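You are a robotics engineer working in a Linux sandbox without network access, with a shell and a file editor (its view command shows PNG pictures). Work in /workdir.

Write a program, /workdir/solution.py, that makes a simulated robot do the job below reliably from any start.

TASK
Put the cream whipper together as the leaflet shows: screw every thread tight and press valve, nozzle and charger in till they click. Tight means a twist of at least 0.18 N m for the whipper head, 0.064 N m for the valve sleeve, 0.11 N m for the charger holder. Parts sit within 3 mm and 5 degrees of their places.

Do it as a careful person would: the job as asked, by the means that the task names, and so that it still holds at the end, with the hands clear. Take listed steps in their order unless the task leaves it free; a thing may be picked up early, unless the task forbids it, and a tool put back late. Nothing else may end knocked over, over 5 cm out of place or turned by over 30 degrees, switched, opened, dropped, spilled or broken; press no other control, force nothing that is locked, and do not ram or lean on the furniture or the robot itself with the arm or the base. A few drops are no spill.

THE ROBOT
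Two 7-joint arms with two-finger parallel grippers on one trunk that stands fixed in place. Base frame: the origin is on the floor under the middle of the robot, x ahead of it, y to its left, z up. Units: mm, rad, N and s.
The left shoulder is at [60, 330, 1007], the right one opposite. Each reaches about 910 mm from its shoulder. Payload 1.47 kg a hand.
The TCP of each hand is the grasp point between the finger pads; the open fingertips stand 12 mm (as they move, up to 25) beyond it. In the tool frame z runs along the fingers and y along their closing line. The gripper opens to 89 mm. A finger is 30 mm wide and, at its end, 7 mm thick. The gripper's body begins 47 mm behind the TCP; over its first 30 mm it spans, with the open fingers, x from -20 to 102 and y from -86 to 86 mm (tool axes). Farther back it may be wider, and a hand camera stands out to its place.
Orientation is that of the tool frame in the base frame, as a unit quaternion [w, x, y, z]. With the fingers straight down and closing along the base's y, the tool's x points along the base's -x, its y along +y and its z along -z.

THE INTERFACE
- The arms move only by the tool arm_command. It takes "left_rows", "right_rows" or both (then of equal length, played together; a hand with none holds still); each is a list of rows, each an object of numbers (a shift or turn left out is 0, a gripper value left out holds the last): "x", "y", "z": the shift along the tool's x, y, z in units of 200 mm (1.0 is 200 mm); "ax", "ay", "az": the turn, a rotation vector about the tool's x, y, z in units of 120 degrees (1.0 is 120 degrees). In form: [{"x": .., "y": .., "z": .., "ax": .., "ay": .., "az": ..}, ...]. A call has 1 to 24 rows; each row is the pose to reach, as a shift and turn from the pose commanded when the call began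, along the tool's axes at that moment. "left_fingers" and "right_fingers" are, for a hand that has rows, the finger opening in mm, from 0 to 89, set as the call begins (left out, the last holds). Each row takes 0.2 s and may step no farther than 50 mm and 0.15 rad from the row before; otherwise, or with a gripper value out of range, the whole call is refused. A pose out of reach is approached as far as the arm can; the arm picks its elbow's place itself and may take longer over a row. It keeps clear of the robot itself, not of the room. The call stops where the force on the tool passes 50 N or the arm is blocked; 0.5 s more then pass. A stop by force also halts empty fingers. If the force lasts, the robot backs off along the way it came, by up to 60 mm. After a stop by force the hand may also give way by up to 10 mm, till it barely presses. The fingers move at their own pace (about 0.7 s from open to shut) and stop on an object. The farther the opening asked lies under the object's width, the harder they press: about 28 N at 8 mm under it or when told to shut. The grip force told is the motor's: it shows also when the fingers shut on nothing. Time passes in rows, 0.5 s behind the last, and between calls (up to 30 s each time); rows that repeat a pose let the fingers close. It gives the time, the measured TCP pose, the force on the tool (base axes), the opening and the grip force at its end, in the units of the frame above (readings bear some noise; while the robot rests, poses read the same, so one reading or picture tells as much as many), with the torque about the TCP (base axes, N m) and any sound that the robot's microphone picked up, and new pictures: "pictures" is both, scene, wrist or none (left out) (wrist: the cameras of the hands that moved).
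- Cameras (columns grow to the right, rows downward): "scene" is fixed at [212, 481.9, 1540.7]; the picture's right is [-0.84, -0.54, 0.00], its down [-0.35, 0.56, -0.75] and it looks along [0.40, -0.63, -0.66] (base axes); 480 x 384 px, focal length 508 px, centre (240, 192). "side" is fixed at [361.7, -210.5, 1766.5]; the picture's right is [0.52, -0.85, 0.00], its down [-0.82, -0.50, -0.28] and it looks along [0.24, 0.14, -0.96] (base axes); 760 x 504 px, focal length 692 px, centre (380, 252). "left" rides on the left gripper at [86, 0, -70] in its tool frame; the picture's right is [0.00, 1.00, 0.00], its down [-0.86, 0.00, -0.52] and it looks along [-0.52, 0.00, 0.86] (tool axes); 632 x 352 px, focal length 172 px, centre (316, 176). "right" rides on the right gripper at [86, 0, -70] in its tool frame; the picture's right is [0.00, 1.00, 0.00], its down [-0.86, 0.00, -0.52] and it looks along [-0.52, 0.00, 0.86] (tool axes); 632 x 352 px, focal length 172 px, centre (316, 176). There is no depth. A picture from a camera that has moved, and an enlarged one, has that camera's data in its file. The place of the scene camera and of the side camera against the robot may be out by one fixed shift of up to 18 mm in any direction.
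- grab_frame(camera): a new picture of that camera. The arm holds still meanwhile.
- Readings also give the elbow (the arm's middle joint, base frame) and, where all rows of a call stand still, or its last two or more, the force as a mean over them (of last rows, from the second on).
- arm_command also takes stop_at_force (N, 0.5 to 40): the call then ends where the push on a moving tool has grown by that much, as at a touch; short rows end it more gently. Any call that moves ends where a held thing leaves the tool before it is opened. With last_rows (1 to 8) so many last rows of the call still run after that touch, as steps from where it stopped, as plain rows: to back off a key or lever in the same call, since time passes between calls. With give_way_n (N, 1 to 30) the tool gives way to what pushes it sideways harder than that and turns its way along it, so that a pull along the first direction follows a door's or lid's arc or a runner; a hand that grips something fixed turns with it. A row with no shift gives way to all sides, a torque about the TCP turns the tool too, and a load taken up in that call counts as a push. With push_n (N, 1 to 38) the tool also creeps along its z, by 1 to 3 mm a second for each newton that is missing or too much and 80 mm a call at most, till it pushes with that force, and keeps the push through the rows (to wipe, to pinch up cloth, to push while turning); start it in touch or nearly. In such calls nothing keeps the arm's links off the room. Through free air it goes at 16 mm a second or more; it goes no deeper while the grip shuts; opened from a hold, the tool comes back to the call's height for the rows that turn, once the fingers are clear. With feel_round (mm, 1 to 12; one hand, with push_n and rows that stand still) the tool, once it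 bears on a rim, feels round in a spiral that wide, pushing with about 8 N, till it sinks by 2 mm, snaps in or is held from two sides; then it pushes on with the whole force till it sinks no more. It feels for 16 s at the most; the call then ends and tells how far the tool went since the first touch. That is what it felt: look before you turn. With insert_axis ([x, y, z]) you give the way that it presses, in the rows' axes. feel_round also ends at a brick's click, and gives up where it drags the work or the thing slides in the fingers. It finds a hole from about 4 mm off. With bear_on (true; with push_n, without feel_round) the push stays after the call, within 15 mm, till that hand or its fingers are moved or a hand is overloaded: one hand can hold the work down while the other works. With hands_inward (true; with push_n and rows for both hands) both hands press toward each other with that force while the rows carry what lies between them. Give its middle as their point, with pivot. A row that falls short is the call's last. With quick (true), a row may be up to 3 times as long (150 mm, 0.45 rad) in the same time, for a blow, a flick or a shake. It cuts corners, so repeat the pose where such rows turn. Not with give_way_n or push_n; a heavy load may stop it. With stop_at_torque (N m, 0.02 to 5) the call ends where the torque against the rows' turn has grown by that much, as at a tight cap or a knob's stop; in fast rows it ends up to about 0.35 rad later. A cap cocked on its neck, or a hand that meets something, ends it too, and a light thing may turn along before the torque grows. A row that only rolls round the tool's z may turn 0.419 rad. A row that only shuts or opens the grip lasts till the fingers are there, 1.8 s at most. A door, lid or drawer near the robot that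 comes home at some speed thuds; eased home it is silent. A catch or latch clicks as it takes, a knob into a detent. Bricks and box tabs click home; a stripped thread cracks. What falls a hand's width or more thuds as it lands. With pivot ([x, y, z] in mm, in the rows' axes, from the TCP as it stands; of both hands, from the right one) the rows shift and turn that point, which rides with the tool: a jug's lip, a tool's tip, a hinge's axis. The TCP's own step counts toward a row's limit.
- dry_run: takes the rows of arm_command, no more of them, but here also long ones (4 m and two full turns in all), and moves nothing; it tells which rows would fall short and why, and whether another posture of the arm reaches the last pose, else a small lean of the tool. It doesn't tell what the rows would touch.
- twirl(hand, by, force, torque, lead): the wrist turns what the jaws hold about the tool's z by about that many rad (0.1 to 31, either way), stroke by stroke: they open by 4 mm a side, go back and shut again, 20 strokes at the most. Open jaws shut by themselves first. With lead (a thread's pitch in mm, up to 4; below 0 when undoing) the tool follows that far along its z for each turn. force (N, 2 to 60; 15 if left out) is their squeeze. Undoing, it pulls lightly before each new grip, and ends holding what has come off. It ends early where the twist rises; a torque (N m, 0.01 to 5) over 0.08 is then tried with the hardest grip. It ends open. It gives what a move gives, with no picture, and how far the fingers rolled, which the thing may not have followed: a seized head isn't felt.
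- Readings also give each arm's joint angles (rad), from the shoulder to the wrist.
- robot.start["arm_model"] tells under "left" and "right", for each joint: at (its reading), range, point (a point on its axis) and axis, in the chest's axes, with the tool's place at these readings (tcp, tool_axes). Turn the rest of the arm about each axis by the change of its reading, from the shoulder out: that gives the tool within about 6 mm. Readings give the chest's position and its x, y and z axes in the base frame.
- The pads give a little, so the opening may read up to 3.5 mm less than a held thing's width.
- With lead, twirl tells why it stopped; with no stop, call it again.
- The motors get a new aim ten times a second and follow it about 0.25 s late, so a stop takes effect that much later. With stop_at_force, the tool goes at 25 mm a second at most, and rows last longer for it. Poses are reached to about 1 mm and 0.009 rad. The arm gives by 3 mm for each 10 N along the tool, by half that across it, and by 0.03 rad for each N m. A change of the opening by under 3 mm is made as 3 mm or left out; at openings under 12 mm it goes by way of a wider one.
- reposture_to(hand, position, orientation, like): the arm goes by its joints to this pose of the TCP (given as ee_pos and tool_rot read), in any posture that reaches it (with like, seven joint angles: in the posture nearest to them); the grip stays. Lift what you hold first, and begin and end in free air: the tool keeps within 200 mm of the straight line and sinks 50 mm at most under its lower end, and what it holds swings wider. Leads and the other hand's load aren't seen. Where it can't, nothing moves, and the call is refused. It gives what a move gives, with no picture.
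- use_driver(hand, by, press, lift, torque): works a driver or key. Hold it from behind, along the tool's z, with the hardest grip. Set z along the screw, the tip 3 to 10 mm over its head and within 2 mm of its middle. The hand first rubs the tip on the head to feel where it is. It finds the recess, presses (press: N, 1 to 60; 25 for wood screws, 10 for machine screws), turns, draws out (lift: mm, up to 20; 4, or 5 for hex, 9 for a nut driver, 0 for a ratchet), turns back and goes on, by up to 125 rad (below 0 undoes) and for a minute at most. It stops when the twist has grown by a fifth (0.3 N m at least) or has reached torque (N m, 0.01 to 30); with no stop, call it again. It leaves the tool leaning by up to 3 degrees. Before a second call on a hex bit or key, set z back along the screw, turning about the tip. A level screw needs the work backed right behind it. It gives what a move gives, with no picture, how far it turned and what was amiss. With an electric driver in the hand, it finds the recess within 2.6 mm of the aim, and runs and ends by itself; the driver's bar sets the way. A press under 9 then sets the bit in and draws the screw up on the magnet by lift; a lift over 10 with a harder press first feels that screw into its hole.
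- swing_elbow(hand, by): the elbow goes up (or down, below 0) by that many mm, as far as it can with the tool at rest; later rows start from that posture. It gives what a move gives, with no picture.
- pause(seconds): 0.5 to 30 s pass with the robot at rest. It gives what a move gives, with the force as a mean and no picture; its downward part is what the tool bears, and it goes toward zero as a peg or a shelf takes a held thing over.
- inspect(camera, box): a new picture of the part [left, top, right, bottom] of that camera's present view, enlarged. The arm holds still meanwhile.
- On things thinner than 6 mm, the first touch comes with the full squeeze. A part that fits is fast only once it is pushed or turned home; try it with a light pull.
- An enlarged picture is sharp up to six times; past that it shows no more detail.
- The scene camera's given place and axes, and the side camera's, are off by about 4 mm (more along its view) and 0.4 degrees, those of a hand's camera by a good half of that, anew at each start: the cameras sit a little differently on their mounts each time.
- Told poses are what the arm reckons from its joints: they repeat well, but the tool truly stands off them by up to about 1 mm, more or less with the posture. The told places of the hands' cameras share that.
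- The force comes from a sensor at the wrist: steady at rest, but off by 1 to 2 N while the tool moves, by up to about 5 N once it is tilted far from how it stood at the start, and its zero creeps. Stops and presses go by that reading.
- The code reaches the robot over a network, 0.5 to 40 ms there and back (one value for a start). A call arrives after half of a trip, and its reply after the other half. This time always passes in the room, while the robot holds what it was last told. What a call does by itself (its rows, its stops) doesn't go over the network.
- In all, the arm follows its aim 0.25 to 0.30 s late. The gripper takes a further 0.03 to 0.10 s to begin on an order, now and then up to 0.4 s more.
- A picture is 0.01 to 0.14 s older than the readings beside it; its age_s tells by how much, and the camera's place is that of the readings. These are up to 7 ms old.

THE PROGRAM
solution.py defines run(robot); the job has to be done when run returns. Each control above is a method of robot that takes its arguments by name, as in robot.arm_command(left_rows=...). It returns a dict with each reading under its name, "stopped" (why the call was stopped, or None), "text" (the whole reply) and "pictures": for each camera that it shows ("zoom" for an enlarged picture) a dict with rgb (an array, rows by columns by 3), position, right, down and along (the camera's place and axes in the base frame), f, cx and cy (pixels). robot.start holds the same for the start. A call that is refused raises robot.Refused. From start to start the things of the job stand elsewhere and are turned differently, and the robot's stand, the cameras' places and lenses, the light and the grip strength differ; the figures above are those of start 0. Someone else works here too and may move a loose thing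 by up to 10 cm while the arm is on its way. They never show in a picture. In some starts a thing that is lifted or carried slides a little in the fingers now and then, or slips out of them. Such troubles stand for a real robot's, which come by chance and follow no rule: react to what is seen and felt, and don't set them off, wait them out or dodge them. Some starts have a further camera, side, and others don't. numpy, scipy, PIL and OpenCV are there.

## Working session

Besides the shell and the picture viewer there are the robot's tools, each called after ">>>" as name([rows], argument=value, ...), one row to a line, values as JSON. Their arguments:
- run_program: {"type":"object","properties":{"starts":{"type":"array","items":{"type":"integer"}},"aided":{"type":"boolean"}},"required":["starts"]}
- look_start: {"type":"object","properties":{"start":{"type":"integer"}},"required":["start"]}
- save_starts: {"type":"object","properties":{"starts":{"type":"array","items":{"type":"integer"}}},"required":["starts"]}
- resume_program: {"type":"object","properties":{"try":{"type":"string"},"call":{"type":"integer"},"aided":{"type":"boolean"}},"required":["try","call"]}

Start 0 reads:
t: 0.0
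left_ee_pos: [382.0, 85.8, 1163.3]
left_tool_rot: [0.0, 0.0, 1.0, 0.0]
left_force: [0.0, 0.0, 0.0]
left_ft_torque: [0.0, 0.0, 0.0]
left_grip_width: 88.7
left_grip_force: 0.1
left_joint angles: [0.754, -0.202, -0.089, 1.689, -0.019, 1.653, -2.477]
left_elbow: [58.0, 339.0, 1304.8]
right_ee_pos: [332.5, -206.3, 1152.6]
right_tool_rot: [-0.001, -0.001, 1.0, -0.001]
right_force: [0.0, 0.0, 0.0]
right_ft_torque: [0.0, 0.0, 0.0]
right_grip_width: 88.7
right_grip_force: 0.0
right_joint angles: [1.14, -0.637, -0.433, 1.997, -0.257, 1.733, -2.402]
right_elbow: [23.3, -463.0, 1271.1]
chest position: [-0.0, -0.0, 1006.9]
chest axes: [[1.0, -0.0002, 0.0], [0.0002, 1.0, 0.0], [0.0, 0.0, 1.0]]
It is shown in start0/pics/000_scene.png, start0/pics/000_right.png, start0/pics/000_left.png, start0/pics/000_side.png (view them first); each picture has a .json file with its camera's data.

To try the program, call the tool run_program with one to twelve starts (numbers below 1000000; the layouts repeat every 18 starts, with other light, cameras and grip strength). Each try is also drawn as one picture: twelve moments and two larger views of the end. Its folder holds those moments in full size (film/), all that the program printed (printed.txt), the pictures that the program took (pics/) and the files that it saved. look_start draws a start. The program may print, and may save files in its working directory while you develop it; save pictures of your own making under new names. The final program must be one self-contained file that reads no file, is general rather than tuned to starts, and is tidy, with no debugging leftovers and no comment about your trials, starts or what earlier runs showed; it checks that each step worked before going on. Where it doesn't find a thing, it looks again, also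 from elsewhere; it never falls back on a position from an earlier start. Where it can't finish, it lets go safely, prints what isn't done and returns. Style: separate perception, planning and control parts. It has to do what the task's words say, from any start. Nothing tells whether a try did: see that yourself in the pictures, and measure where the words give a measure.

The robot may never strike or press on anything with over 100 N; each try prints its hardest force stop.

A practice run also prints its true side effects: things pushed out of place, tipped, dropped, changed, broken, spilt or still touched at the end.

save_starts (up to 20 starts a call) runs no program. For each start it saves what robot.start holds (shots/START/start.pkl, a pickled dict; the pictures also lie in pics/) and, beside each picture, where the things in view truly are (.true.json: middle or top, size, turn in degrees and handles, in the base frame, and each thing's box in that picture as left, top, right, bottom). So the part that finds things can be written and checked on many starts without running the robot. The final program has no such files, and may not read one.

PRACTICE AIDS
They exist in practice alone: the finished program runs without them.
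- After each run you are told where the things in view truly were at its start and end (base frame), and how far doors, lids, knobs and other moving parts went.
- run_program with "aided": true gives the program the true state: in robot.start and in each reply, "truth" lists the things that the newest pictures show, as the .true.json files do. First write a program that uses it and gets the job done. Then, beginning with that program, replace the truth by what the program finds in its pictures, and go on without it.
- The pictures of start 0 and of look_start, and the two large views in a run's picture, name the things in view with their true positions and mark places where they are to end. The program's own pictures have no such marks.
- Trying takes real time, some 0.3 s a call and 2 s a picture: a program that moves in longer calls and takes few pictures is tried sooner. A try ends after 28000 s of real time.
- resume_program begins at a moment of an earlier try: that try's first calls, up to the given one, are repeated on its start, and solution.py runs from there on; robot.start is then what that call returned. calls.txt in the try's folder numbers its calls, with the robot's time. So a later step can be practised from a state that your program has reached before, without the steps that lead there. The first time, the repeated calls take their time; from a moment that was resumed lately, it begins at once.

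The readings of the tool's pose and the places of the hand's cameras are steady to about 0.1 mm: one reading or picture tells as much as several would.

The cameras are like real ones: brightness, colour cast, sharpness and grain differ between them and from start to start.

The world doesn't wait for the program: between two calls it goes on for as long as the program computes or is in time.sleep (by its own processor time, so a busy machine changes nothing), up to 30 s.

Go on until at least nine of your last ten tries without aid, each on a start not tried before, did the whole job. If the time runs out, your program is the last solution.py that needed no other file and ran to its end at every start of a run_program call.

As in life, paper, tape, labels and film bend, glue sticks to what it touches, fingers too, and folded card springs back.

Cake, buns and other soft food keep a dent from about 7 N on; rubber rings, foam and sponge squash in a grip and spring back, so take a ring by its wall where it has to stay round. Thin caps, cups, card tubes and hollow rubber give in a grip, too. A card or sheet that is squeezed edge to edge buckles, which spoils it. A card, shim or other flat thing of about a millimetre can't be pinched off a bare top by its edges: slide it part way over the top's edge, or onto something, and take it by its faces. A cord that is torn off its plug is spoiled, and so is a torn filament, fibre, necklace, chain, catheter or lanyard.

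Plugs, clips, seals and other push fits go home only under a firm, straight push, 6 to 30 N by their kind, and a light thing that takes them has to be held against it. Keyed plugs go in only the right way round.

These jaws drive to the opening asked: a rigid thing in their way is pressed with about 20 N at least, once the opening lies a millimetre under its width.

```bash
cd /workdir; ls -laR . | head -100; cat start0/pics/*.json; nproc; free -g
```

```text
.:
total 16
drwxr-xr-x  4 agent agent 4096 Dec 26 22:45 .
drwxr-xr-x 22 root  root  4096 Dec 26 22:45 ..
drwxr-xr-x  2 agent agent 4096 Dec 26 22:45 pics
drwxr-xr-x  3 agent agent 4096 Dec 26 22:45 start0

./pics:
total 8
drwxr-xr-x 2 agent agent 4096 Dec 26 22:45 .
drwxr-xr-x 4 agent agent 4096 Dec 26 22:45 ..

./start0:
total 12
drwxr-xr-x 3 agent agent 4096 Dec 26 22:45 .
drwxr-xr-x 4 agent agent 4096 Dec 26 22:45 ..
drwxr-xr-x 2 agent agent 4096 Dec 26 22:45 pics

./start0/pics:
total 1384
drwxr-xr-x 2 agent agent   4096 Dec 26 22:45 .
drwxr-xr-x 3 agent agent   4096 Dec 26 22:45 ..
-rw-r--r-- 1 agent agent    194 Jan  1  1970 000_left.json
-rw-r--r-- 1 agent agent 254025 Jan  1  1970 000_left.png
-rw-r--r-- 1 agent agent    195 Jan  1  1970 000_right.json
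-rw-r--r-- 1 agent agent 326881 Jan  1  1970 000_right.png
-rw-r--r-- 1 agent agent    197 Jan  1  1970 000_scene.json
-rw-r--r-- 1 agent agent 297429 Jan  1  1970 000_scene.png
-rw-r--r-- 1 agent agent    196 Jan  1  1970 000_side.json
-rw-r--r-- 1 agent agent 507305 Jan  1  1970 000_side.png
{"position": [297.1, 86.8, 1232.8], "right": [0.0013, 1.0, -0.0007], "down": [0.8558, -0.0008, 0.5174], "along": [0.5174, -0.0014, -0.8558], "f": 172.2, "cx": 316.0, "cy": 176.0, "age_s": 0.026}{"position": [246.8, -206.1, 1222.1], "right": [0.0004, 1.0, -0.0024], "down": [0.8568, 0.0009, 0.5157], "along": [0.5157, -0.0023, -0.8568], "f": 172.2, "cx": 316.0, "cy": 176.0, "age_s": 0.046}{"position": [212.0, 481.9, 1540.7], "right": [-0.8428, -0.5382, 0.0], "down": [-0.3545, 0.5552, -0.7524], "along": [0.4049, -0.6341, -0.6587], "f": 508.4, "cx": 240.0, "cy": 192.0, "age_s": 0.027}{"position": [361.7, -210.5, 1766.5], "right": [0.5186, -0.855, 0.0], "down": [-0.8218, -0.4984, -0.2762], "along": [0.2361, 0.1432, -0.9611], "f": 692.4, "cx": 380.0, "cy": 252.0, "age_s": 0.022}2
               total        used        free      shared  buff/cache   available
Mem:               3           0           3           0           0           3
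Swap:              0           0           0
```

View /workdir/start0/pics/000_scene.png

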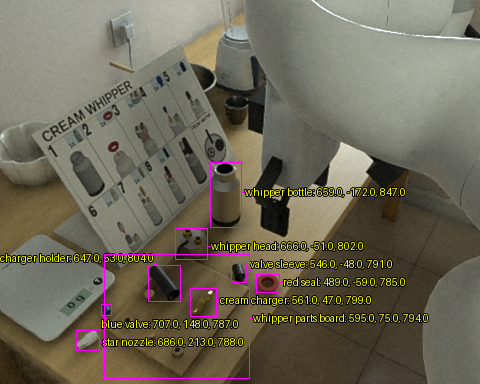

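View /workdir/start0/pics/000_right.png

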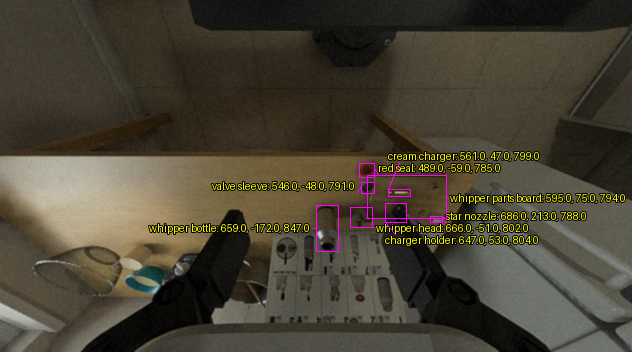

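View /workdir/start0/pics/000_left.png

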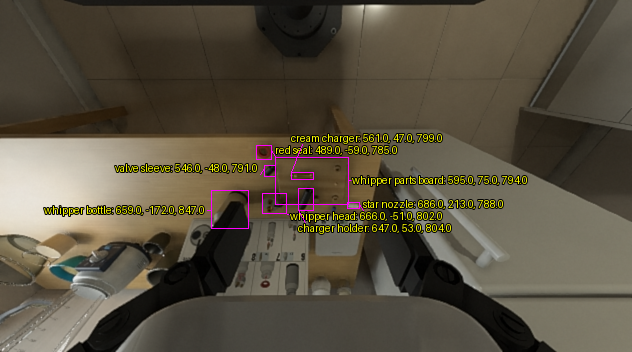

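View /workdir/start0/pics/000_side.png

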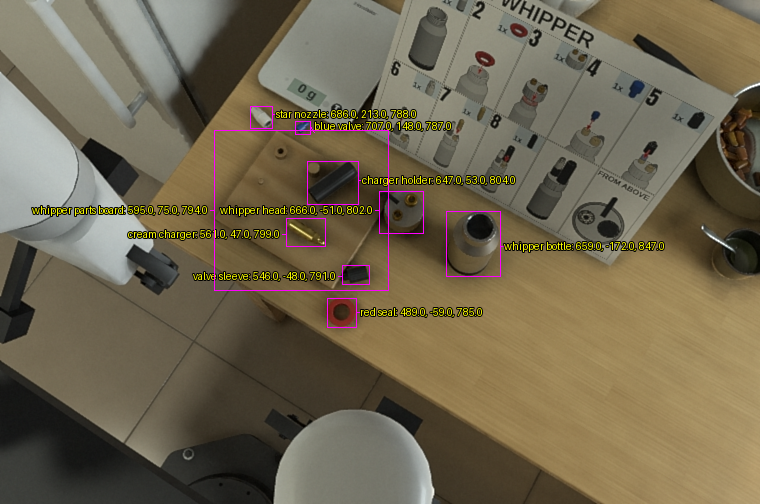

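>>> save_starts(starts=[0,1,2,3,4,5,6,7,8,9,10,11,12,13,14,15,16,17])

```text
shots/0: start.pkl, pics/000_scene.true.json, pics/000_right.true.json, pics/000_left.true.json, pics/000_side.true.json
shots/1: start.pkl, pics/000_scene.true.json, pics/000_right.true.json, pics/000_left.true.json, pics/000_side.true.json
shots/2: start.pkl, pics/000_scene.true.json, pics/000_right.true.json, pics/000_left.true.json, pics/000_side.true.json
shots/3: start.pkl, pics/000_scene.true.json, pics/000_right.true.json, pics/000_left.true.json, pics/000_side.true.json
shots/4: start.pkl, pics/000_scene.true.json, pics/000_right.true.json, pics/000_left.true.json, pics/000_side.true.json
shots/5: start.pkl, pics/000_scene.true.json, pics/000_right.true.json, pics/000_left.true.json, pics/000_side.true.json
shots/6: start.pkl, pics/000_scene.true.json, pics/000_right.true.json, pics/000_left.true.json, pics/000_side.true.json
shots/7: start.pkl, pics/000_scene.true.json, pics/000_right.true.json, pics/000_left.true.json, pics/000_side.true.json
shots/8: start.pkl, pics/000_scene.true.json, pics/000_right.true.json, pics/000_left.true.json, pics/000_side.true.json
shots/9: start.pkl, pics/000_scene.true.json, pics/000_right.true.json, pics/000_left.true.json, pics/000_side.true.json
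shots/10: start.pkl, pics/000_scene.true.json, pics/000_right.true.json, pics/000_left.true.json, pics/000_side.true.json
shots/11: start.pkl, pics/000_scene.true.json, pics/000_right.true.json, pics/000_left.true.json, pics/000_side.true.json
shots/12: start.pkl, pics/000_scene.true.json, pics/000_right.true.json, pics/000_left.true.json, pics/000_side.true.json
shots/13: start.pkl, pics/000_scene.true.json, pics/000_right.true.json, pics/000_left.true.json, pics/000_side.true.json
shots/14: start.pkl, pics/000_scene.true.json, pics/000_right.true.json, pics/000_left.true.json, pics/000_side.true.json
shots/15: start.pkl, pics/000_scene.true.json, pics/000_right.true.json, pics/000_left.true.json, pics/000_side.true.json
shots/16: start.pkl, pics/000_scene.true.json, pics/000_right.true.json, pics/000_left.true.json, pics/000_side.true.json
shots/17: start.pkl, pics/000_scene.true.json, pics/000_right.true.json, pics/000_left.true.json, pics/000_side.true.json
```

```bash
cd /workdir; ls -R shots/0; cat shots/0/pics/000_side.true.json; python3 -c "
import pickle
d=pickle.load(open('shots/0/start.pkl','rb'))
for k,v in d.items():
    if k=='pictures':
        for c,p in v.items(): print(c,{a:(b if a!='rgb' else b.shape) for a,b in p.items()})
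    else: print(k,':',v)
"; python3 -V; python3 -c "import cv2,scipy,numpy;print(cv2.__version__,scipy.__version__,numpy.__version__)"; pip list 2>/dev/null
```

```text
shots/0:
pics
start.pkl

shots/0/pics:
000_left.json
000_left.png
000_left.true.json
000_right.json
000_right.png
000_right.true.json
000_scene.json
000_scene.png
000_scene.true.json
000_side.json
000_side.png
000_side.true.json
{"time_s": 0.0, "things": [{"name": "whipper bottle", "centre": [659.0, -172.0, 847.0], "size": [62.0, 62.0, 135.0], "yaw": -69.0, "tilt": 0, "foot_top_z": [780.0, 915.0], "box": [446, 211, 500, 276]}, {"name": "red seal", "centre": [489.0, -59.0, 785.0], "size": [42.0, 42.0, 10.0], "yaw": 77.0, "tilt": 0, "foot_top_z": [780.0, 790.0], "box": [327, 298, 356, 327]}, {"name": "whipper head", "centre": [666.0, -51.0, 802.0], "size": [57.0, 75.0, 40.0], "yaw": -10.0, "tilt": 3, "foot_top_z": [780.0, 824.0], "box": [379, 191, 423, 233]}, {"name": "blue valve", "centre": [707.0, 148.0, 787.0], "size": [14.0, 14.0, 22.0], "yaw": 72.0, "tilt": 90, "foot_top_z": [779.0, 795.0], "box": [295, 121, 310, 134]}, {"name": "valve sleeve", "centre": [546.0, -48.0, 791.0], "size": [22.0, 22.0, 36.0], "yaw": -157.0, "tilt": 90, "foot_top_z": [780.0, 802.0], "box": [342, 265, 369, 284]}, {"name": "star nozzle", "centre": [686.0, 213.0, 788.0], "size": [18.0, 18.0, 36.0], "yaw": 165.0, "tilt": 90, "foot_top_z": [777.0, 800.0], "box": [250, 106, 272, 128]}, {"name": "cream charger", "centre": [561.0, 47.0, 799.0], "size": [18.0, 18.0, 65.0], "yaw": 178.0, "tilt": 90, "foot_top_z": [788.0, 809.0], "box": [286, 218, 325, 246]}, {"name": "charger holder", "centre": [647.0, 53.0, 804.0], "size": [27.0, 27.0, 75.0], "yaw": -111.0, "tilt": 90, "foot_top_z": [786.0, 822.0], "box": [307, 161, 358, 204]}, {"name":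 "whipper parts board", "centre": [595.0, 75.0, 794.0], "size": [210.0, 170.0, 28.0], "yaw": -90.0, "tilt": 0, "foot_top_z": [780.0, 808.0], "box": [214, 130, 388, 290]}]}stopped : None
text : t: 0.0
left_ee_pos: [382.0, 85.8, 1163.3]
left_tool_rot: [0.0, 0.0, 1.0, 0.0]
left_force: [0.0, 0.0, 0.0]
left_ft_torque: [0.0, 0.0, 0.0]
left_grip_width: 88.7
left_grip_force: 0.1
left_joint angles: [0.754, -0.202, -0.089, 1.689, -0.019, 1.653, -2.477]
left_elbow: [58.0, 339.0, 1304.8]
right_ee_pos: [332.5, -206.3, 1152.6]
right_tool_rot: [-0.001, -0.001, 1.0, -0.001]
right_force: [0.0, 0.0, 0.0]
right_ft_torque: [0.0, 0.0, 0.0]
right_grip_width: 88.7
right_grip_force: 0.0
right_joint angles: [1.14, -0.637, -0.433, 1.997, -0.257, 1.733, -2.402]
right_elbow: [23.3, -463.0, 1271.1]
chest position: [-0.0, -0.0, 1006.9]
chest axes: [[1.0, -0.0002, 0.0], [0.0002, 1.0, 0.0], [0.0, 0.0, 1.0]]
t : 0.0
left_ee_pos : [382.0, 85.8, 1163.3]
left_tool_rot : [0.0, 0.0, 1.0, 0.0]
left_force : [0.0, 0.0, 0.0]
left_ft_torque : [0.0, 0.0, 0.0]
left_grip_width : 88.7
left_grip_force : 0.1
left_joint angles : [0.754, -0.202, -0.089, 1.689, -0.019, 1.653, -2.477]
left_elbow : [58.0, 339.0, 1304.8]
right_ee_pos : [332.5, -206.3, 1152.6]
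right_tool_rot : [-0.001, -0.001, 1.0, -0.001]
right_force : [0.0, 0.0, 0.0]
right_ft_torque : [0.0, 0.0, 0.0]
right_grip_width : 88.7
right_grip_force : 0.0
right_joint angles : [1.14, -0.637, -0.433, 1.997, -0.257, 1.733, -2.402]
right_elbow : [23.3, -463.0, 1271.1]
chest position : [-0.0, -0.0, 1006.9]
chest axes : [[1.0, -0.0002, 0.0], [0.0002, 1.0, 0.0], [0.0, 0.0, 1.0]]
scene {'position': array([ 212. ,  481.9, 1540.7]), 'right': array([-0.8428, -0.5382,  0.    ]), 'down': array([-0.3545,  0.5552, -0.7524]), 'along': array([ 0.4049, -0.6341, -0.6587]), 'f': 508.4, 'cx': 240.0, 'cy': 192.0, 'age_s': 0.027, 'rgb': (384, 480, 3)}
right {'position': array([ 246.8, -206.1, 1222.1]), 'right': array([ 4.0e-04,  1.0e+00, -2.4e-03]), 'down': array([0.8568, 0.0009, 0.5157]), 'along': array([ 0.5157, -0.0023, -0.8568]), 'f': 172.2, 'cx': 316.0, 'cy': 176.0, 'age_s': 0.046, 'rgb': (352, 632, 3)}
left {'position': array([ 297.1,   86.8, 1232.8]), 'right': array([ 1.3e-03,  1.0e+00, -7.0e-04]), 'down': array([ 8.558e-01, -8.000e-04,  5.174e-01]), 'along': array([ 0.5174, -0.0014, -0.8558]), 'f': 172.2, 'cx': 316.0, 'cy': 176.0, 'age_s': 0.026, 'rgb': (352, 632, 3)}
side {'position': array([ 361.7, -210.5, 1766.5]), 'right': array([ 0.5186, -0.855 ,  0.    ]), 'down': array([-0.8218, -0.4984, -0.2762]), 'along': array([ 0.2361,  0.1432, -0.9611]), 'f': 692.4, 'cx': 380.0, 'cy': 252.0, 'age_s': 0.022, 'rgb': (504, 760, 3)}
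arm_model : {'left': {'at': [0.75451, -0.20211, -0.08936, 1.68913, -0.0185, 1.653, -2.4761], 'range': [[-3.05433, 3.05433], [-2.02458, 2.05949], [-3.05433, 3.05433], [-0.05236, 3.15905], [-3.05433, 3.05433], [-1.65806, 3.10669], [-3.05433, 3.05433]], 'point': [[60.0, 330.0, 0.0], [60.0, 330.0, 0.0], [17.2, 370.3, 287.0], [57.7, 338.6, 297.5], [322.0, 132.9, 403.1], [322.0, 132.9, 403.1], [381.9, 86.0, 306.1]], 'axis': [[0.0, 0.0, -1.0], [0.6849, 0.7286, 0.0], [0.1462, -0.1374, -0.9797], [0.6185, 0.7856, -0.0179], [-0.7839, 0.6153, -0.0828], [0.6174, 0.7867, 0.0006], [-0.0009, -0.0001, 1.0]], 'slides': [False, False, False, False, False, False, False], 'tcp': [382.0, 86.0, 156.3], 'tool_axes': [[-1.0, -0.0002, -0.0009], [-0.0002, 1.0, 0.0001], [0.0009, 0.0001, -1.0]]}, 'right': {'at': [1.13883, -0.63792, -0.43302, 1.99683, -0.25621, 1.73364, -2.40157], 'range': [[-3.05433, 3.05433], [-2.02458, 2.05949], [-3.05433, 3.05433], [-0.05236, 3.15905], [-3.05433, 3.05433], [-1.65806, 3.10669], [-3.05433, 3.05433]], 'point': [[60.0, -330.0, 0.0], [60.0, -330.0, 0.0], [-13.0, -488.4, 235.4], [23.0, -462.9, 263.8], [276.7, -257.2, 392.7], [276.7, -257.2, 392.7], [332.6, -206.0, 295.5]], 'axis': [[0.0, 0.0, 1.0], [-0.9082, 0.4186, 0.0], [-0.2493, -0.5408, 0.8034], [-0.6833, 0.6861, 0.2498], [0.728, 0.6666, 0.1602], [-0.6753, 0.7375, -0.0003], [-0.0013, -0.0015, -1.0]], 'slides': [False, False, False, False, False, False, False], 'tcp': [332.5, -206.2, 145.7], 'tool_axes': [[-1.0, -0.0013, 0.0013], [-0.0013, 1.0, -0.0015], [-0.0013, -0.0015, -1.0]]}}
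Python 3.13.15
4.12.0 1.16.1 2.3.5
```

```bash
cd /workdir; python3 -c "
import pickle,json,glob
for s in range(18):
    d=pickle.load(open(f'shots/{s}/start.pkl','rb'))
    print('---',s,list(d['pictures']),d['left_ee_pos'],d['right_ee_pos'],d['chest position'], 'scene',d['pictures']['scene']['position'],d['pictures']['scene']['f'],d['pictures']['left']['f'],d['pictures']['left']['rgb'].shape)
    T={}
    for f in glob.glob(f'shots/{s}/pics/*.true.json'):
        for t in json.load(open(f))['things']: T[t['name']]=t
    for n,t in sorted(T.items()): print('   ',n.ljust(22),t['centre'],t['size'],t['yaw'],t['tilt'],t['foot_top_z'])
"
```

```text
--- 0 ['scene', 'right', 'left', 'side'] [382.0, 85.8, 1163.3] [332.5, -206.3, 1152.6] [-0.0, -0.0, 1006.9] scene [ 212.   481.9 1540.7] 508.4 172.2 (352, 632, 3)
    blue valve             [707.0, 148.0, 787.0] [14.0, 14.0, 22.0] 72.0 90 [779.0, 795.0]
    charger holder         [647.0, 53.0, 804.0] [27.0, 27.0, 75.0] -111.0 90 [786.0, 822.0]
    cream charger          [561.0, 47.0, 799.0] [18.0, 18.0, 65.0] 178.0 90 [788.0, 809.0]
    red seal               [489.0, -59.0, 785.0] [42.0, 42.0, 10.0] 77.0 0 [780.0, 790.0]
    star nozzle            [686.0, 213.0, 788.0] [18.0, 18.0, 36.0] 165.0 90 [777.0, 800.0]
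    valve sleeve           [546.0, -48.0, 791.0] [22.0, 22.0, 36.0] -157.0 90 [780.0, 802.0]
    whipper bottle         [659.0, -172.0, 847.0] [62.0, 62.0, 135.0] -69.0 0 [780.0, 915.0]
    whipper head           [666.0, -51.0, 802.0] [57.0, 75.0, 40.0] -10.0 3 [780.0, 824.0]
    whipper parts board    [595.0, 75.0, 794.0] [210.0, 170.0, 28.0] -90.0 0 [780.0, 808.0]
--- 1 ['scene', 'right', 'left', 'side'] [378.1, 104.0, 1157.9] [397.2, -237.8, 1089.5] [-0.0, -0.0, 1007.0] scene [ 165.7 -752.3 1409.2] 527.5 172.2 (352, 632, 3)
    blue valve             [600.0, -190.0, 787.0] [14.0, 14.0, 22.0] 87.0 90 [779.0, 795.0]
    charger holder         [726.0, 74.0, 803.0] [27.0, 27.0, 75.0] 98.0 108 [778.0, 828.0]
    cream charger          [542.0, 27.0, 789.0] [18.0, 18.0, 65.0] 171.0 90 [776.0, 801.0]
    red seal               [531.0, -135.0, 785.0] [42.0, 42.0, 10.0] -108.0 0 [780.0, 790.0]
    star nozzle            [609.0, 109.0, 788.0] [18.0, 18.0, 36.0] 143.0 90 [777.0, 800.0]
    valve sleeve           [693.0, 129.0, 791.0] [22.0, 22.0, 36.0] 126.0 90 [777.0, 805.0]
    whipper bottle         [708.0, -292.0, 847.0] [62.0, 62.0, 135.0] -96.0 0 [780.0, 915.0]
    whipper head           [686.0, -177.0, 800.0] [57.0, 75.0, 40.0] 105.0 0 [780.0, 820.0]
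    whipper parts board    [648.0, -33.0, 794.0] [210.0, 170.0, 28.0] -91.0 0 [780.0, 808.0]
--- 2 ['scene', 'right', 'left', 'side'] [464.9, 182.9, 1069.7] [348.1, -179.7, 1135.9] [-0.2, 0.0, 1006.9] scene [ 100.6 -679.9 1372.6] 527.5 172.2 (352, 632, 3)
    blue valve             [466.0, 182.0, 787.0] [14.0, 14.0, 22.0] 81.0 90 [779.0, 795.0]
    charger holder         [660.0, 106.0, 793.0] [27.0, 27.0, 75.0] -13.0 90 [777.0, 809.0]
    cream charger          [553.0, 183.0, 789.0] [18.0, 18.0, 65.0] -9.0 90 [776.0, 802.0]
    kitchen scale          [790.0, 120.0, 789.0] [170.0, 220.0, 18.0] -90.0 0 [780.0, 798.0]Traceback (most recent call last):
  File "<string>", line 9, in <module>
    for n,t in sorted(T.items()): print('   ',n.ljust(22),t['centre'],t['size'],t['yaw'],t['tilt'],t['foot_top_z'])
                                                                      ~^^^^^^^^
KeyError: 'size'
```

```bash
cd /workdir; mkdir -p view; python3 -c "
import pickle,numpy as np,cv2
for cam,name,n in (('scene','sc',(3,3)),('side','sd',(3,2))):
    ims=[]
    for s in range(18):
        d=pickle.load(open(f'shots/{s}/start.pkl','rb'))
        im=d['pictures'][cam]['rgb'][:,:,::-1].copy()
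        cv2.putText(im,str(s),(5,20),0,0.7,(0,255,255),2)
        ims.append(im)
    print([i.shape for i in ims])
    k=n[0]*n[1]
    for j in range(0,18,k):
        g=np.vstack([np.hstack(ims[j+r*n[1]:j+(r+1)*n[1]]) for r in range(n[0])])
        cv2.imwrite(f'view/{name}{j//k}.png',g)
"
```

```text
[(384, 480, 3), (384, 480, 3), (384, 480, 3), (384, 480, 3), (384, 480, 3), (384, 480, 3), (384, 480, 3), (384, 480, 3), (384, 480, 3), (384, 480, 3), (384, 480, 3), (384, 480, 3), (384, 480, 3), (384, 480, 3), (384, 480, 3), (384, 480, 3), (384, 480, 3), (384, 480, 3)]
[(504, 760, 3), (504, 760, 3), (504, 760, 3), (504, 760, 3), (504, 760, 3), (504, 760, 3), (504, 760, 3), (504, 760, 3), (504, 760, 3), (504, 760, 3), (504, 760, 3), (504, 760, 3), (504, 760, 3), (504, 760, 3), (504, 760, 3), (504, 760, 3), (504, 760, 3), (504, 760, 3)]
```

```bash
cd /workdir; python3 -c "
import pickle,json,glob
for s in range(18):
    d=pickle.load(open(f'shots/{s}/start.pkl','rb'))
    T={}
    for f in glob.glob(f'shots/{s}/pics/*.true.json'):
        for t in json.load(open(f))['things']: T[t['name']]=t
    print('---',s,d['left_ee_pos'],d['right_ee_pos'],'scene',d['pictures']['scene']['position'],d['pictures']['scene']['f'], [n for n in T if n.split()[-1] not in 'valve holder charger seal nozzle sleeve bottle head board'])
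    print('  '+' | '.join(f\"{n.split()[-1]} {','.join(str(int(v)) for v in t['centre'])} y{t['yaw']:.0f} t{t['tilt']}\" for n,t in sorted(T.items()) if n.split()[-1] in 'valve holder charger seal nozzle sleeve bottle head board'))
"
```

```text
--- 0 [382.0, 85.8, 1163.3] [332.5, -206.3, 1152.6] scene [ 212.   481.9 1540.7] 508.4 []
  valve 707,148,787 y72 t90 | holder 647,53,804 y-111 t90 | charger 561,47,799 y178 t90 | seal 489,-59,785 y77 t0 | nozzle 686,213,788 y165 t90 | sleeve 546,-48,791 y-157 t90 | bottle 659,-172,847 y-69 t0 | head 666,-51,802 y-10 t3 | board 595,75,794 y-90 t0
--- 1 [378.1, 104.0, 1157.9] [397.2, -237.8, 1089.5] scene [ 165.7 -752.3 1409.2] 527.5 []
  valve 600,-190,787 y87 t90 | holder 726,74,803 y98 t108 | charger 542,27,789 y171 t90 | seal 531,-135,785 y-108 t0 | nozzle 609,109,788 y143 t90 | sleeve 693,129,791 y126 t90 | bottle 708,-292,847 y-96 t0 | head 686,-177,800 y105 t0 | board 648,-33,794 y-91 t0
--- 2 [464.9, 182.9, 1069.7] [348.1, -179.7, 1135.9] scene [ 100.6 -679.9 1372.6] 527.5 ['kitchen scale tare button', 'kitchen scale']
  valve 466,182,787 y81 t90 | holder 660,106,793 y-13 t90 | charger 553,183,789 y-9 t90 | seal 491,-156,785 y5 t0 | nozzle 465,89,798 y-19 t90 | sleeve 671,-84,791 y152 t90 | bottle 611,-212,847 y-86 t0 | head 612,-6,810 y124 t0 | board 545,25,794 y-90 t0
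--- 3 [378.9, 100.5, 1129.1] [360.0, -153.8, 1152.4] scene [  13.9  855.3 2127.9] 527.5 []
  valve 511,136,787 y127 t90 | holder 556,-113,794 y-127 t90 | charger 671,179,789 y-131 t90 | seal 662,-58,795 y132 t0 | nozzle 531,66,788 y-8 t90 | sleeve 618,160,791 y-20 t90 | bottle 711,-235,847 y-111 t0 | head 664,-138,800 y89 t0 | board 645,27,794 y-89 t0
--- 4 [387.0, 59.4, 1070.0] [372.4, -274.9, 1122.0] scene [ 950.7 -325.8 1660.7] 437.0 []
  valve 704,-163,787 y74 t90 | holder 487,-225,794 y-142 t90 | charger 541,-10,799 y0 t90 | seal 636,-163,785 y90 t0 | nozzle 510,118,788 y118 t99 | sleeve 580,22,801 y-10 t90 | bottle 620,-285,847 y-76 t0 | head 479,-123,807 y-8 t12 | board 572,-16,794 y-91 t0
--- 5 [385.9, 65.9, 1094.0] [402.8, -228.4, 1079.2] scene [ 193.   622.3 1413.6] 455.0 ['kitchen scale tare button']
  valve 631,234,787 y110 t90 | holder 570,236,794 y71 t90 | charger 674,-72,789 y147 t90 | seal 518,-201,785 y-20 t0 | nozzle 444,79,788 y-178 t90 | sleeve 523,-108,791 y-73 t90 | bottle 597,-176,847 y-92 t0 | head 630,11,810 y-134 t0 | board 545,75,794 y-90 t0
--- 6 [360.3, 153.0, 1165.5] [349.9, -176.3, 1161.9] scene [ 228.5  439.1 1637.4] 499.4 []
  valve 750,128,787 y-7 t90 | holder 646,157,803 y-113 t90 | charger 700,267,789 y145 t90 | seal 560,-31,785 y66 t0 | nozzle 576,259,788 y96 t90 | sleeve 688,-23,791 y-22 t90 | bottle 670,-124,847 y-111 t0 | head 528,120,804 y134 t11
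--- 7 [383.6, 258.4, 1110.5] [370.3, -126.6, 1115.9] scene [ 314.6 -565.7 1488.7] 527.5 []
  valve 738,184,787 y-56 t90 | holder 702,275,793 y-15 t90 | charger 546,267,799 y-105 t90 | seal 621,66,793 y-4 t37 | nozzle 491,189,788 y-150 t99 | sleeve 461,224,791 y8 t90 | bottle 625,-49,847 y-75 t0 | head 509,-66,800 y162 t0 | board 595,175,794 y-90 t0
--- 8 [406.9, 529.8, 1082.6] [306.3, -244.4, 1161.7] scene [  94.1  536.4 1707.5] 527.5 ['freezer door']
  valve 661,90,797 y51 t90 | holder 677,172,794 y178 t90 | charger 581,-121,789 y-98 t90 | seal 575,6,791 y95 t25 | nozzle 553,181,788 y74 t90 | sleeve 742,-169,791 y-178 t90 | bottle 657,-213,847 y-80 t0 | head 742,-81,806 y175 t18
--- 9 [319.4, 23.9, 1153.0] [301.1, -250.5, 1166.7] scene [  51.1  591.2 1795.3] 527.5 []
  valve 707,126,787 y140 t90 | holder 577,-70,803 y92 t90 | charger 734,-263,789 y151 t90 | seal 561,106,785 y144 t0 | nozzle 641,133,788 y148 t99 | sleeve 585,-4,801 y-42 t90 | bottle 665,-282,847 y-79 t0 | head 562,-231,800 y82 t0
--- 10 [380.8, 263.2, 1106.7] [382.3, -85.1, 1163.8] scene [ 237.4 -581.5 1484.4] 455.4 []
  valve 514,3,787 y81 t90 | holder 705,-53,793 y-167 t90 | charger 619,322,789 y84 t90 | seal 640,-179,785 y-103 t0 | nozzle 515,76,788 y-116 t90 | sleeve 459,268,791 y-157 t90 | bottle 637,-69,847 y-90 t0 | head 622,53,800 y63 t0 | board 598,192,794 y-96 t0
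--- 11 [410.6, 212.8, 1088.2] [382.2, -83.8, 1079.0] scene [ 315.7  764.1 1401.7] 459.3 ['kitchen scale tare button']
  valve 587,139,797 y175 t90 | holder 633,92,803 y33 t90 | charger 545,201,799 y-93 t90 | seal 484,4,785 y-174 t0 | nozzle 661,335,788 y136 t90 | sleeve 604,320,791 y-144 t90 | bottle 616,-86,847 y-90 t0 | head 663,24,800 y75 t0 | board 615,174,794 y-89 t0
--- 12 [418.8, 198.2, 1072.6] [369.4, -131.6, 1085.7] scene [ 413.5 -640.4 1429.5] 495.7 []
  valve 650,47,787 y90 t90 | holder 519,191,793 y43 t90 | charger 731,291,796 y-35 t108 | seal 570,338,785 y171 t0 | nozzle 520,231,788 y-133 t90 | sleeve 518,96,791 y92 t90 | bottle 686,-60,847 y-110 t0 | head 552,10,800 y53 t0 | board 639,188,794 y-88 t0
--- 13 [384.2, 76.9, 1145.8] [427.8, -240.3, 1079.2] scene [ 424.5  482.6 1625. ] 428.1 []
  valve 529,111,787 y166 t90 | holder 601,-270,793 y60 t90 | charger 760,-56,789 y-89 t90 | seal 601,-124,785 y-90 t0 | nozzle 707,151,788 y148 t90 | sleeve 539,-105,791 y170 t90 | bottle 691,-221,847 y-87 t0 | head 644,199,800 y82 t0 | board 645,25,794 y-90 t0
--- 14 [364.5, 143.2, 1171.2] [361.8, -149.4, 1143.1] scene [ 100.4  668.  1855.1] 527.5 []
  valve 519,-7,787 y119 t90 | holder 524,36,793 y47 t90 | charger 607,298,789 y111 t90 | seal 741,-31,785 y-120 t0 | nozzle 726,137,799 y128 t90 | sleeve 610,-76,791 y98 t90 | bottle 661,-144,847 y-82 t0 | head 647,96,810 y-36 t0
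--- 15 [377.1, 105.8, 1149.5] [356.3, -162.7, 1175.6] scene [ 251.6  617.3 1416.1] 433.2 []
  valve 676,-86,787 y116 t90 | holder 467,197,793 y-86 t90 | charger 477,102,789 y48 t90 | seal 557,-202,785 y78 t0 | nozzle 480,21,788 y-178 t90 | sleeve 721,-65,791 y73 t90 | bottle 658,-165,847 y-74 t0 | head 514,-58,800 y81 t0 | board 595,75,794 y-90 t0
--- 16 [385.6, 71.1, 1098.4] [395.3, -240.4, 1107.5] scene [  29.2  725.5 1663.1] 527.5 []
  valve 582,10,797 y81 t90 | holder 513,-26,793 y155 t90 | charger 614,168,789 y79 t90 | seal 552,184,785 y-18 t0 | nozzle 509,20,788 y-177 t99 | sleeve 652,-39,801 y-2 t90 | bottle 710,-231,847 y-81 t0 | head 597,-152,800 y-4 t0 | board 662,12,794 y-90 t0
--- 17 [352.5, 170.8, 1136.2] [436.1, -230.0, 1137.6] scene [ 141.8  544.8 1496.6] 527.5 []
  valve 497,254,787 y69 t90 | holder 502,71,799 y147 t101 | charger 558,-120,789 y-145 t90 | seal 504,-60,785 y132 t0 | nozzle 571,-46,788 y53 t90 | sleeve 717,5,791 y-164 t90 | bottle 646,-125,847 y-110 t0 | head 657,260,800 y28 t0 | board 608,107,794 y-86 t0
```

View /workdir/view/sc0.png

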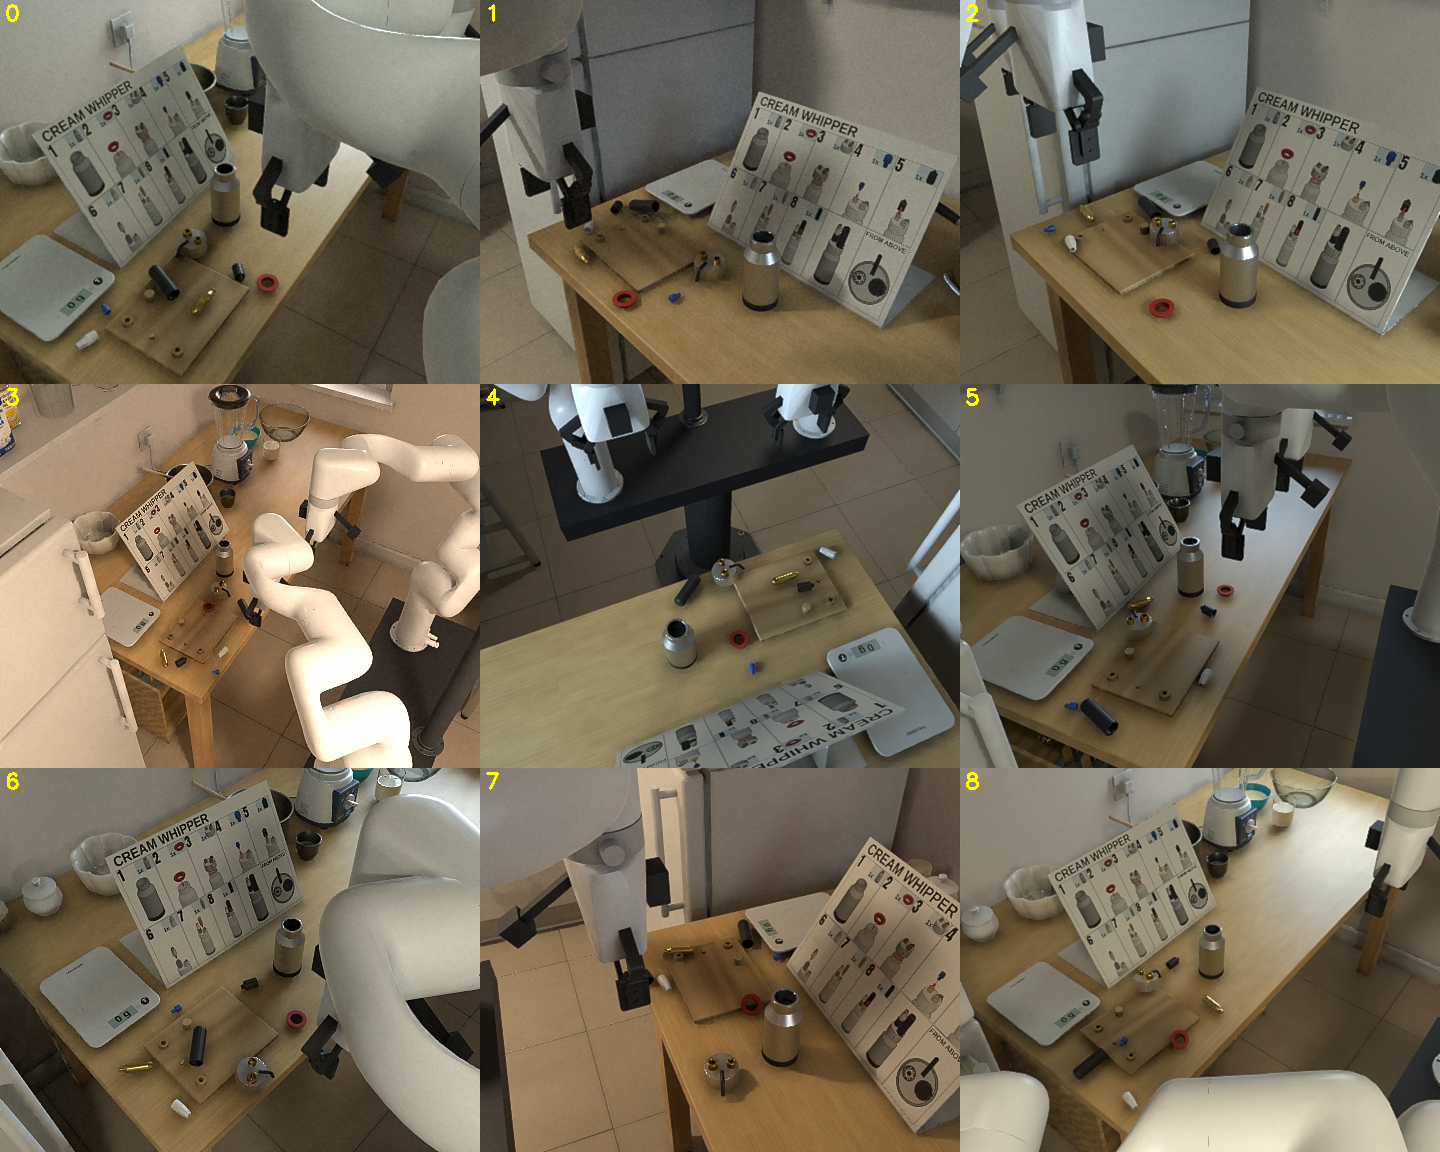

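View /workdir/view/sd0.png

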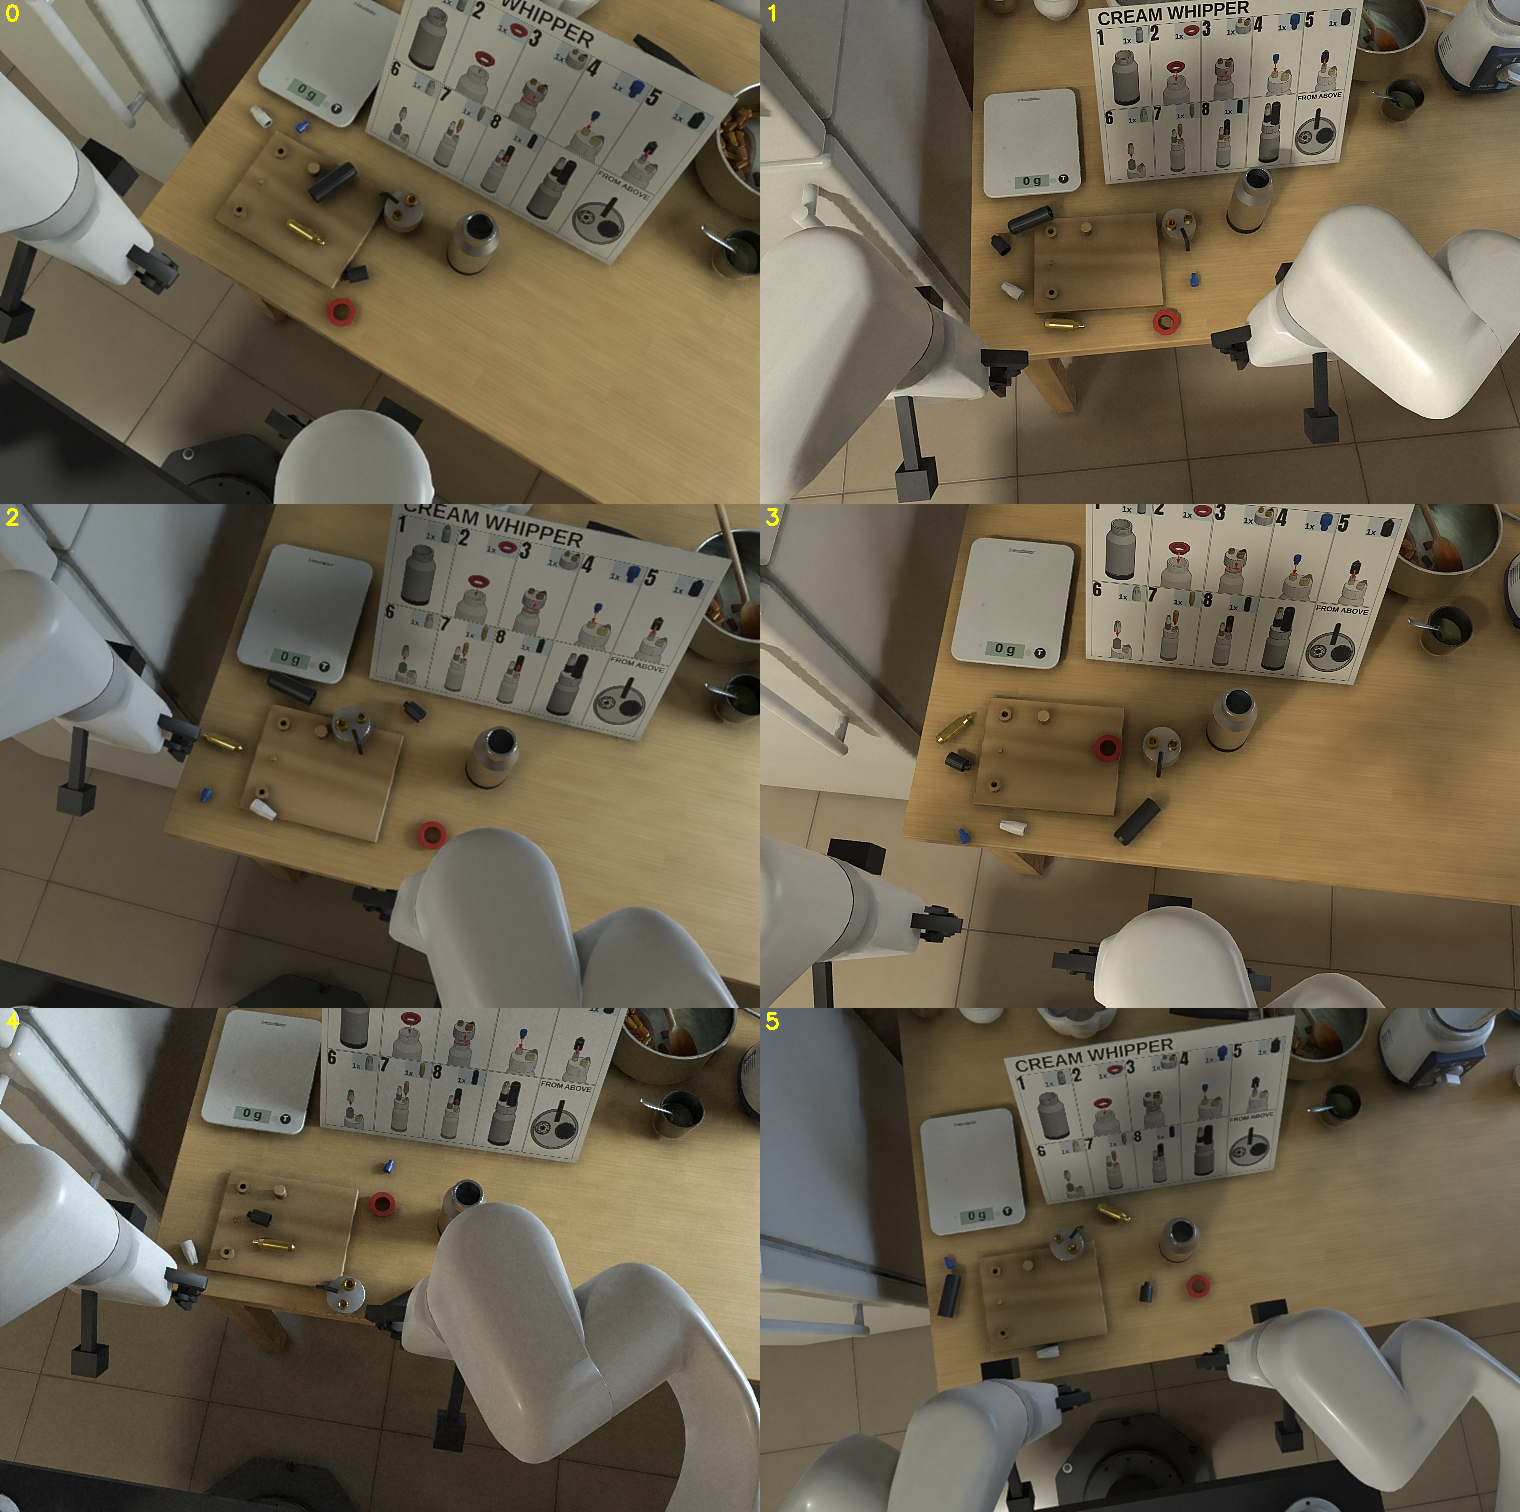

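```bash
cd /workdir; cat > solution.py <<'EOF'
import numpy as np, cv2, pickle
from scipy.spatial.transform import Rotation as Rot

def q2R(q): return Rot.from_quat([q[1],q[2],q[3],q[0]]).as_matrix()

def run(robot):
    s=robot.start
    print([m for m in dir(robot) if not m.startswith('_')])
    print(s.get('truth'))
    def sv(r,name):
        for c,p in r['pictures'].items():
            cv2.imwrite(f'{name}_{c}.png',p['rgb'][:,:,::-1])
            print(name,c,{k:(v if k!='rgb' else v.shape) for k,v in p.items()})
    r=robot.inspect(camera='side',box=[330,0,620,190]); sv(r,'leaf'); print(r['text']); print(r.keys())
    r=robot.inspect(camera='side',box=[335,20,470,110]); sv(r,'leafa')
    r=robot.inspect(camera='side',box=[460,0,610,110]); sv(r,'leafb')
    r=robot.inspect(camera='side',box=[340,100,470,190]); sv(r,'leafc')
    r=robot.inspect(camera='side',box=[460,90,590,180]); sv(r,'leafd')
    r=robot.inspect(camera='side',box=[220,160,520,350]); sv(r,'parts')
    r=robot.inspect(camera='left',box=[260,130,370,230]); sv(r,'lz')
    r=robot.inspect(camera='left',box=[0,0,632,352]); sv(r,'lfull')
    r=robot.inspect(camera='left',box=[200,100,420,300]); sv(r,'lmid')
    r=robot.inspect(camera='left',box=[300,170,330,200]); sv(r,'ltiny')
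EOF
```

```text
(no output)
```

>>> run_program(starts=[1], aided=true)

```text
start 1: the program ran to its end; ended at 1 s after 10 calls; force stops 0; side effects: none; picture: runs/002_start1/film.png
truly, at the start (base frame, mm): whipper bottle middle [708.0, -292.0, 847.0], turned -96.0 degrees; red seal middle [531.0, -135.0, 785.0], turned -108.0 degrees; whipper head middle [686.0, -177.0, 800.0], turned 105.0 degrees; blue valve middle [600.0, -190.0, 787.0], turned 87.0 degrees; valve sleeve middle [693.0, 129.0, 791.0], turned 126.0 degrees; star nozzle middle [609.0, 109.0, 788.0], turned 143.0 degrees; cream charger middle [542.0, 27.0, 789.0], turned 171.0 degrees; charger holder middle [726.0, 74.0, 803.0], turned 98.0 degrees; whipper parts board middle [648.0, -33.0, 794.0], turned -91.0 degrees
truly, at the end (base frame, mm): whipper bottle middle [708.0, -292.0, 847.0], turned -96.0 degrees; red seal middle [531.0, -135.0, 785.0], turned -108.0 degrees; whipper head middle [686.0, -177.0, 800.0], turned 105.0 degrees; blue valve middle [600.0, -190.0, 787.0], turned 87.0 degrees; valve sleeve middle [693.0, 129.0, 791.0], turned 126.0 degrees; star nozzle middle [609.0, 109.0, 788.0], turned 143.0 degrees; cream charger middle [542.0, 27.0, 789.0], turned 171.0 degrees; charger holder middle [726.0, 74.0, 803.0], turned 98.0 degrees; whipper parts board middle [648.0, -33.0, 794.0], turned -91.0 degrees
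xt', '2.62 times; it has an f, cx and cy of its own', 'truth', 'pictures'])
leafa zoom {'position': array([ 226.3,  -65.6, 1761.6]), 'right': array([-0.0933, -0.9956,  0.    ]), 'down': array([-0.9152,  0.0858, -0.3938]), 'along': array([ 0.3921, -0.0367, -0.9192]), 'f': 3544.9, 'cx': 254.0, 'cy': 1299.2, 'age_s': 0.071, 'rgb': (504, 760, 3)}
leafb zoom {'position': array([ 226.3,  -65.6, 1761.6]), 'right': array([-0.0933, -0.9956,  0.    ]), 'down': array([-0.9152,  0.0858, -0.3938]), 'along': array([ 0.3921, -0.0367, -0.9192]), 'f': 2900.4, 'cx': -330.2, 'cy': 1154.6, 'age_s': 0.087, 'rgb': (504, 760, 3)}
leafc zoom {'position': array([ 226.3,  -65.6, 1761.6]), 'right': array([-0.0933, -0.9956,  0.    ]), 'down': array([-0.9152,  0.0858, -0.3938]), 'along': array([ 0.3921, -0.0367, -0.9192]), 'f': 3544.9, 'cx': 240.0, 'cy': 851.2, 'age_s': 0.08, 'rgb': (504, 760, 3)}
leafd zoom {'position': array([ 226.3,  -65.6, 1761.6]), 'right': array([-0.0933, -0.9956,  0.    ]), 'down': array([-0.9152,  0.0858, -0.3938]), 'along': array([ 0.3921, -0.0367, -0.9192]), 'f': 3544.9, 'cx': -432.0, 'cy': 907.2, 'age_s': 0.074, 'rgb': (504, 760, 3)}
parts zoom {'position': array([ 226.3,  -65.6, 1761.6]), 'right': array([-0.0933, -0.9956,  0.    ]), 'down': array([-0.9152,  0.0858, -0.3938]), 'along': array([ 0.3921, -0.0367, -0.9192]), 'f': 1603.7, 'cx': 405.3, 'cy': 244.4, 'age_s': 0.09, 'rgb': (504, 760, 3)}
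lz zoom {'position': array([ 291.1,  103.1, 1227.5]), 'right': array([-1.9e-03,  1.0e+00, -9.0e-04]), 'down': array([0.857 , 0.0021, 0.5154]), 'along': array([ 5.154e-01,  1.000e-04, -8.570e-01]), 'f': 606.2, 'cx': 319.5, 'cy': 161.9, 'age_s': 0.079, 'rgb': (352, 632, 3)}
lfull zoom {'position': array([ 291.1,  103.1, 1227.5]), 'right': array([-1.8e-03,  1.0e+00, -9.0e-04]), 'down': array([0.857 , 0.002 , 0.5154]), 'along': array([ 5.154e-01,  1.000e-04, -8.570e-01]), 'f': 172.2, 'cx': 316.0, 'cy': 176.0, 'age_s': 0.086, 'rgb': (352, 632, 3)}
lmid zoom {'position': array([ 291.1,  103.1, 1227.5]), 'right': array([-1.7e-03,  1.0e+00, -9.0e-04]), 'down': array([0.857 , 0.002 , 0.5154]), 'along': array([ 0.5154,  0.    , -0.857 ]), 'f': 303.1, 'cx': 326.6, 'cy': 133.8, 'age_s': 0.092, 'rgb': (352, 632, 3)}
ltiny zoom {'position': array([ 291.1,  103.1, 1227.5]), 'right': array([-1.7e-03,  1.0e+00, -9.0e-04]), 'down': array([0.857 , 0.0019, 0.5154]), 'along': array([ 0.5154,  0.    , -0.857 ]), 'f': 2020.6, 'cx': 327.7, 'cy': 70.4, 'age_s': 0.075, 'rgb': (352, 632, 3)}
```

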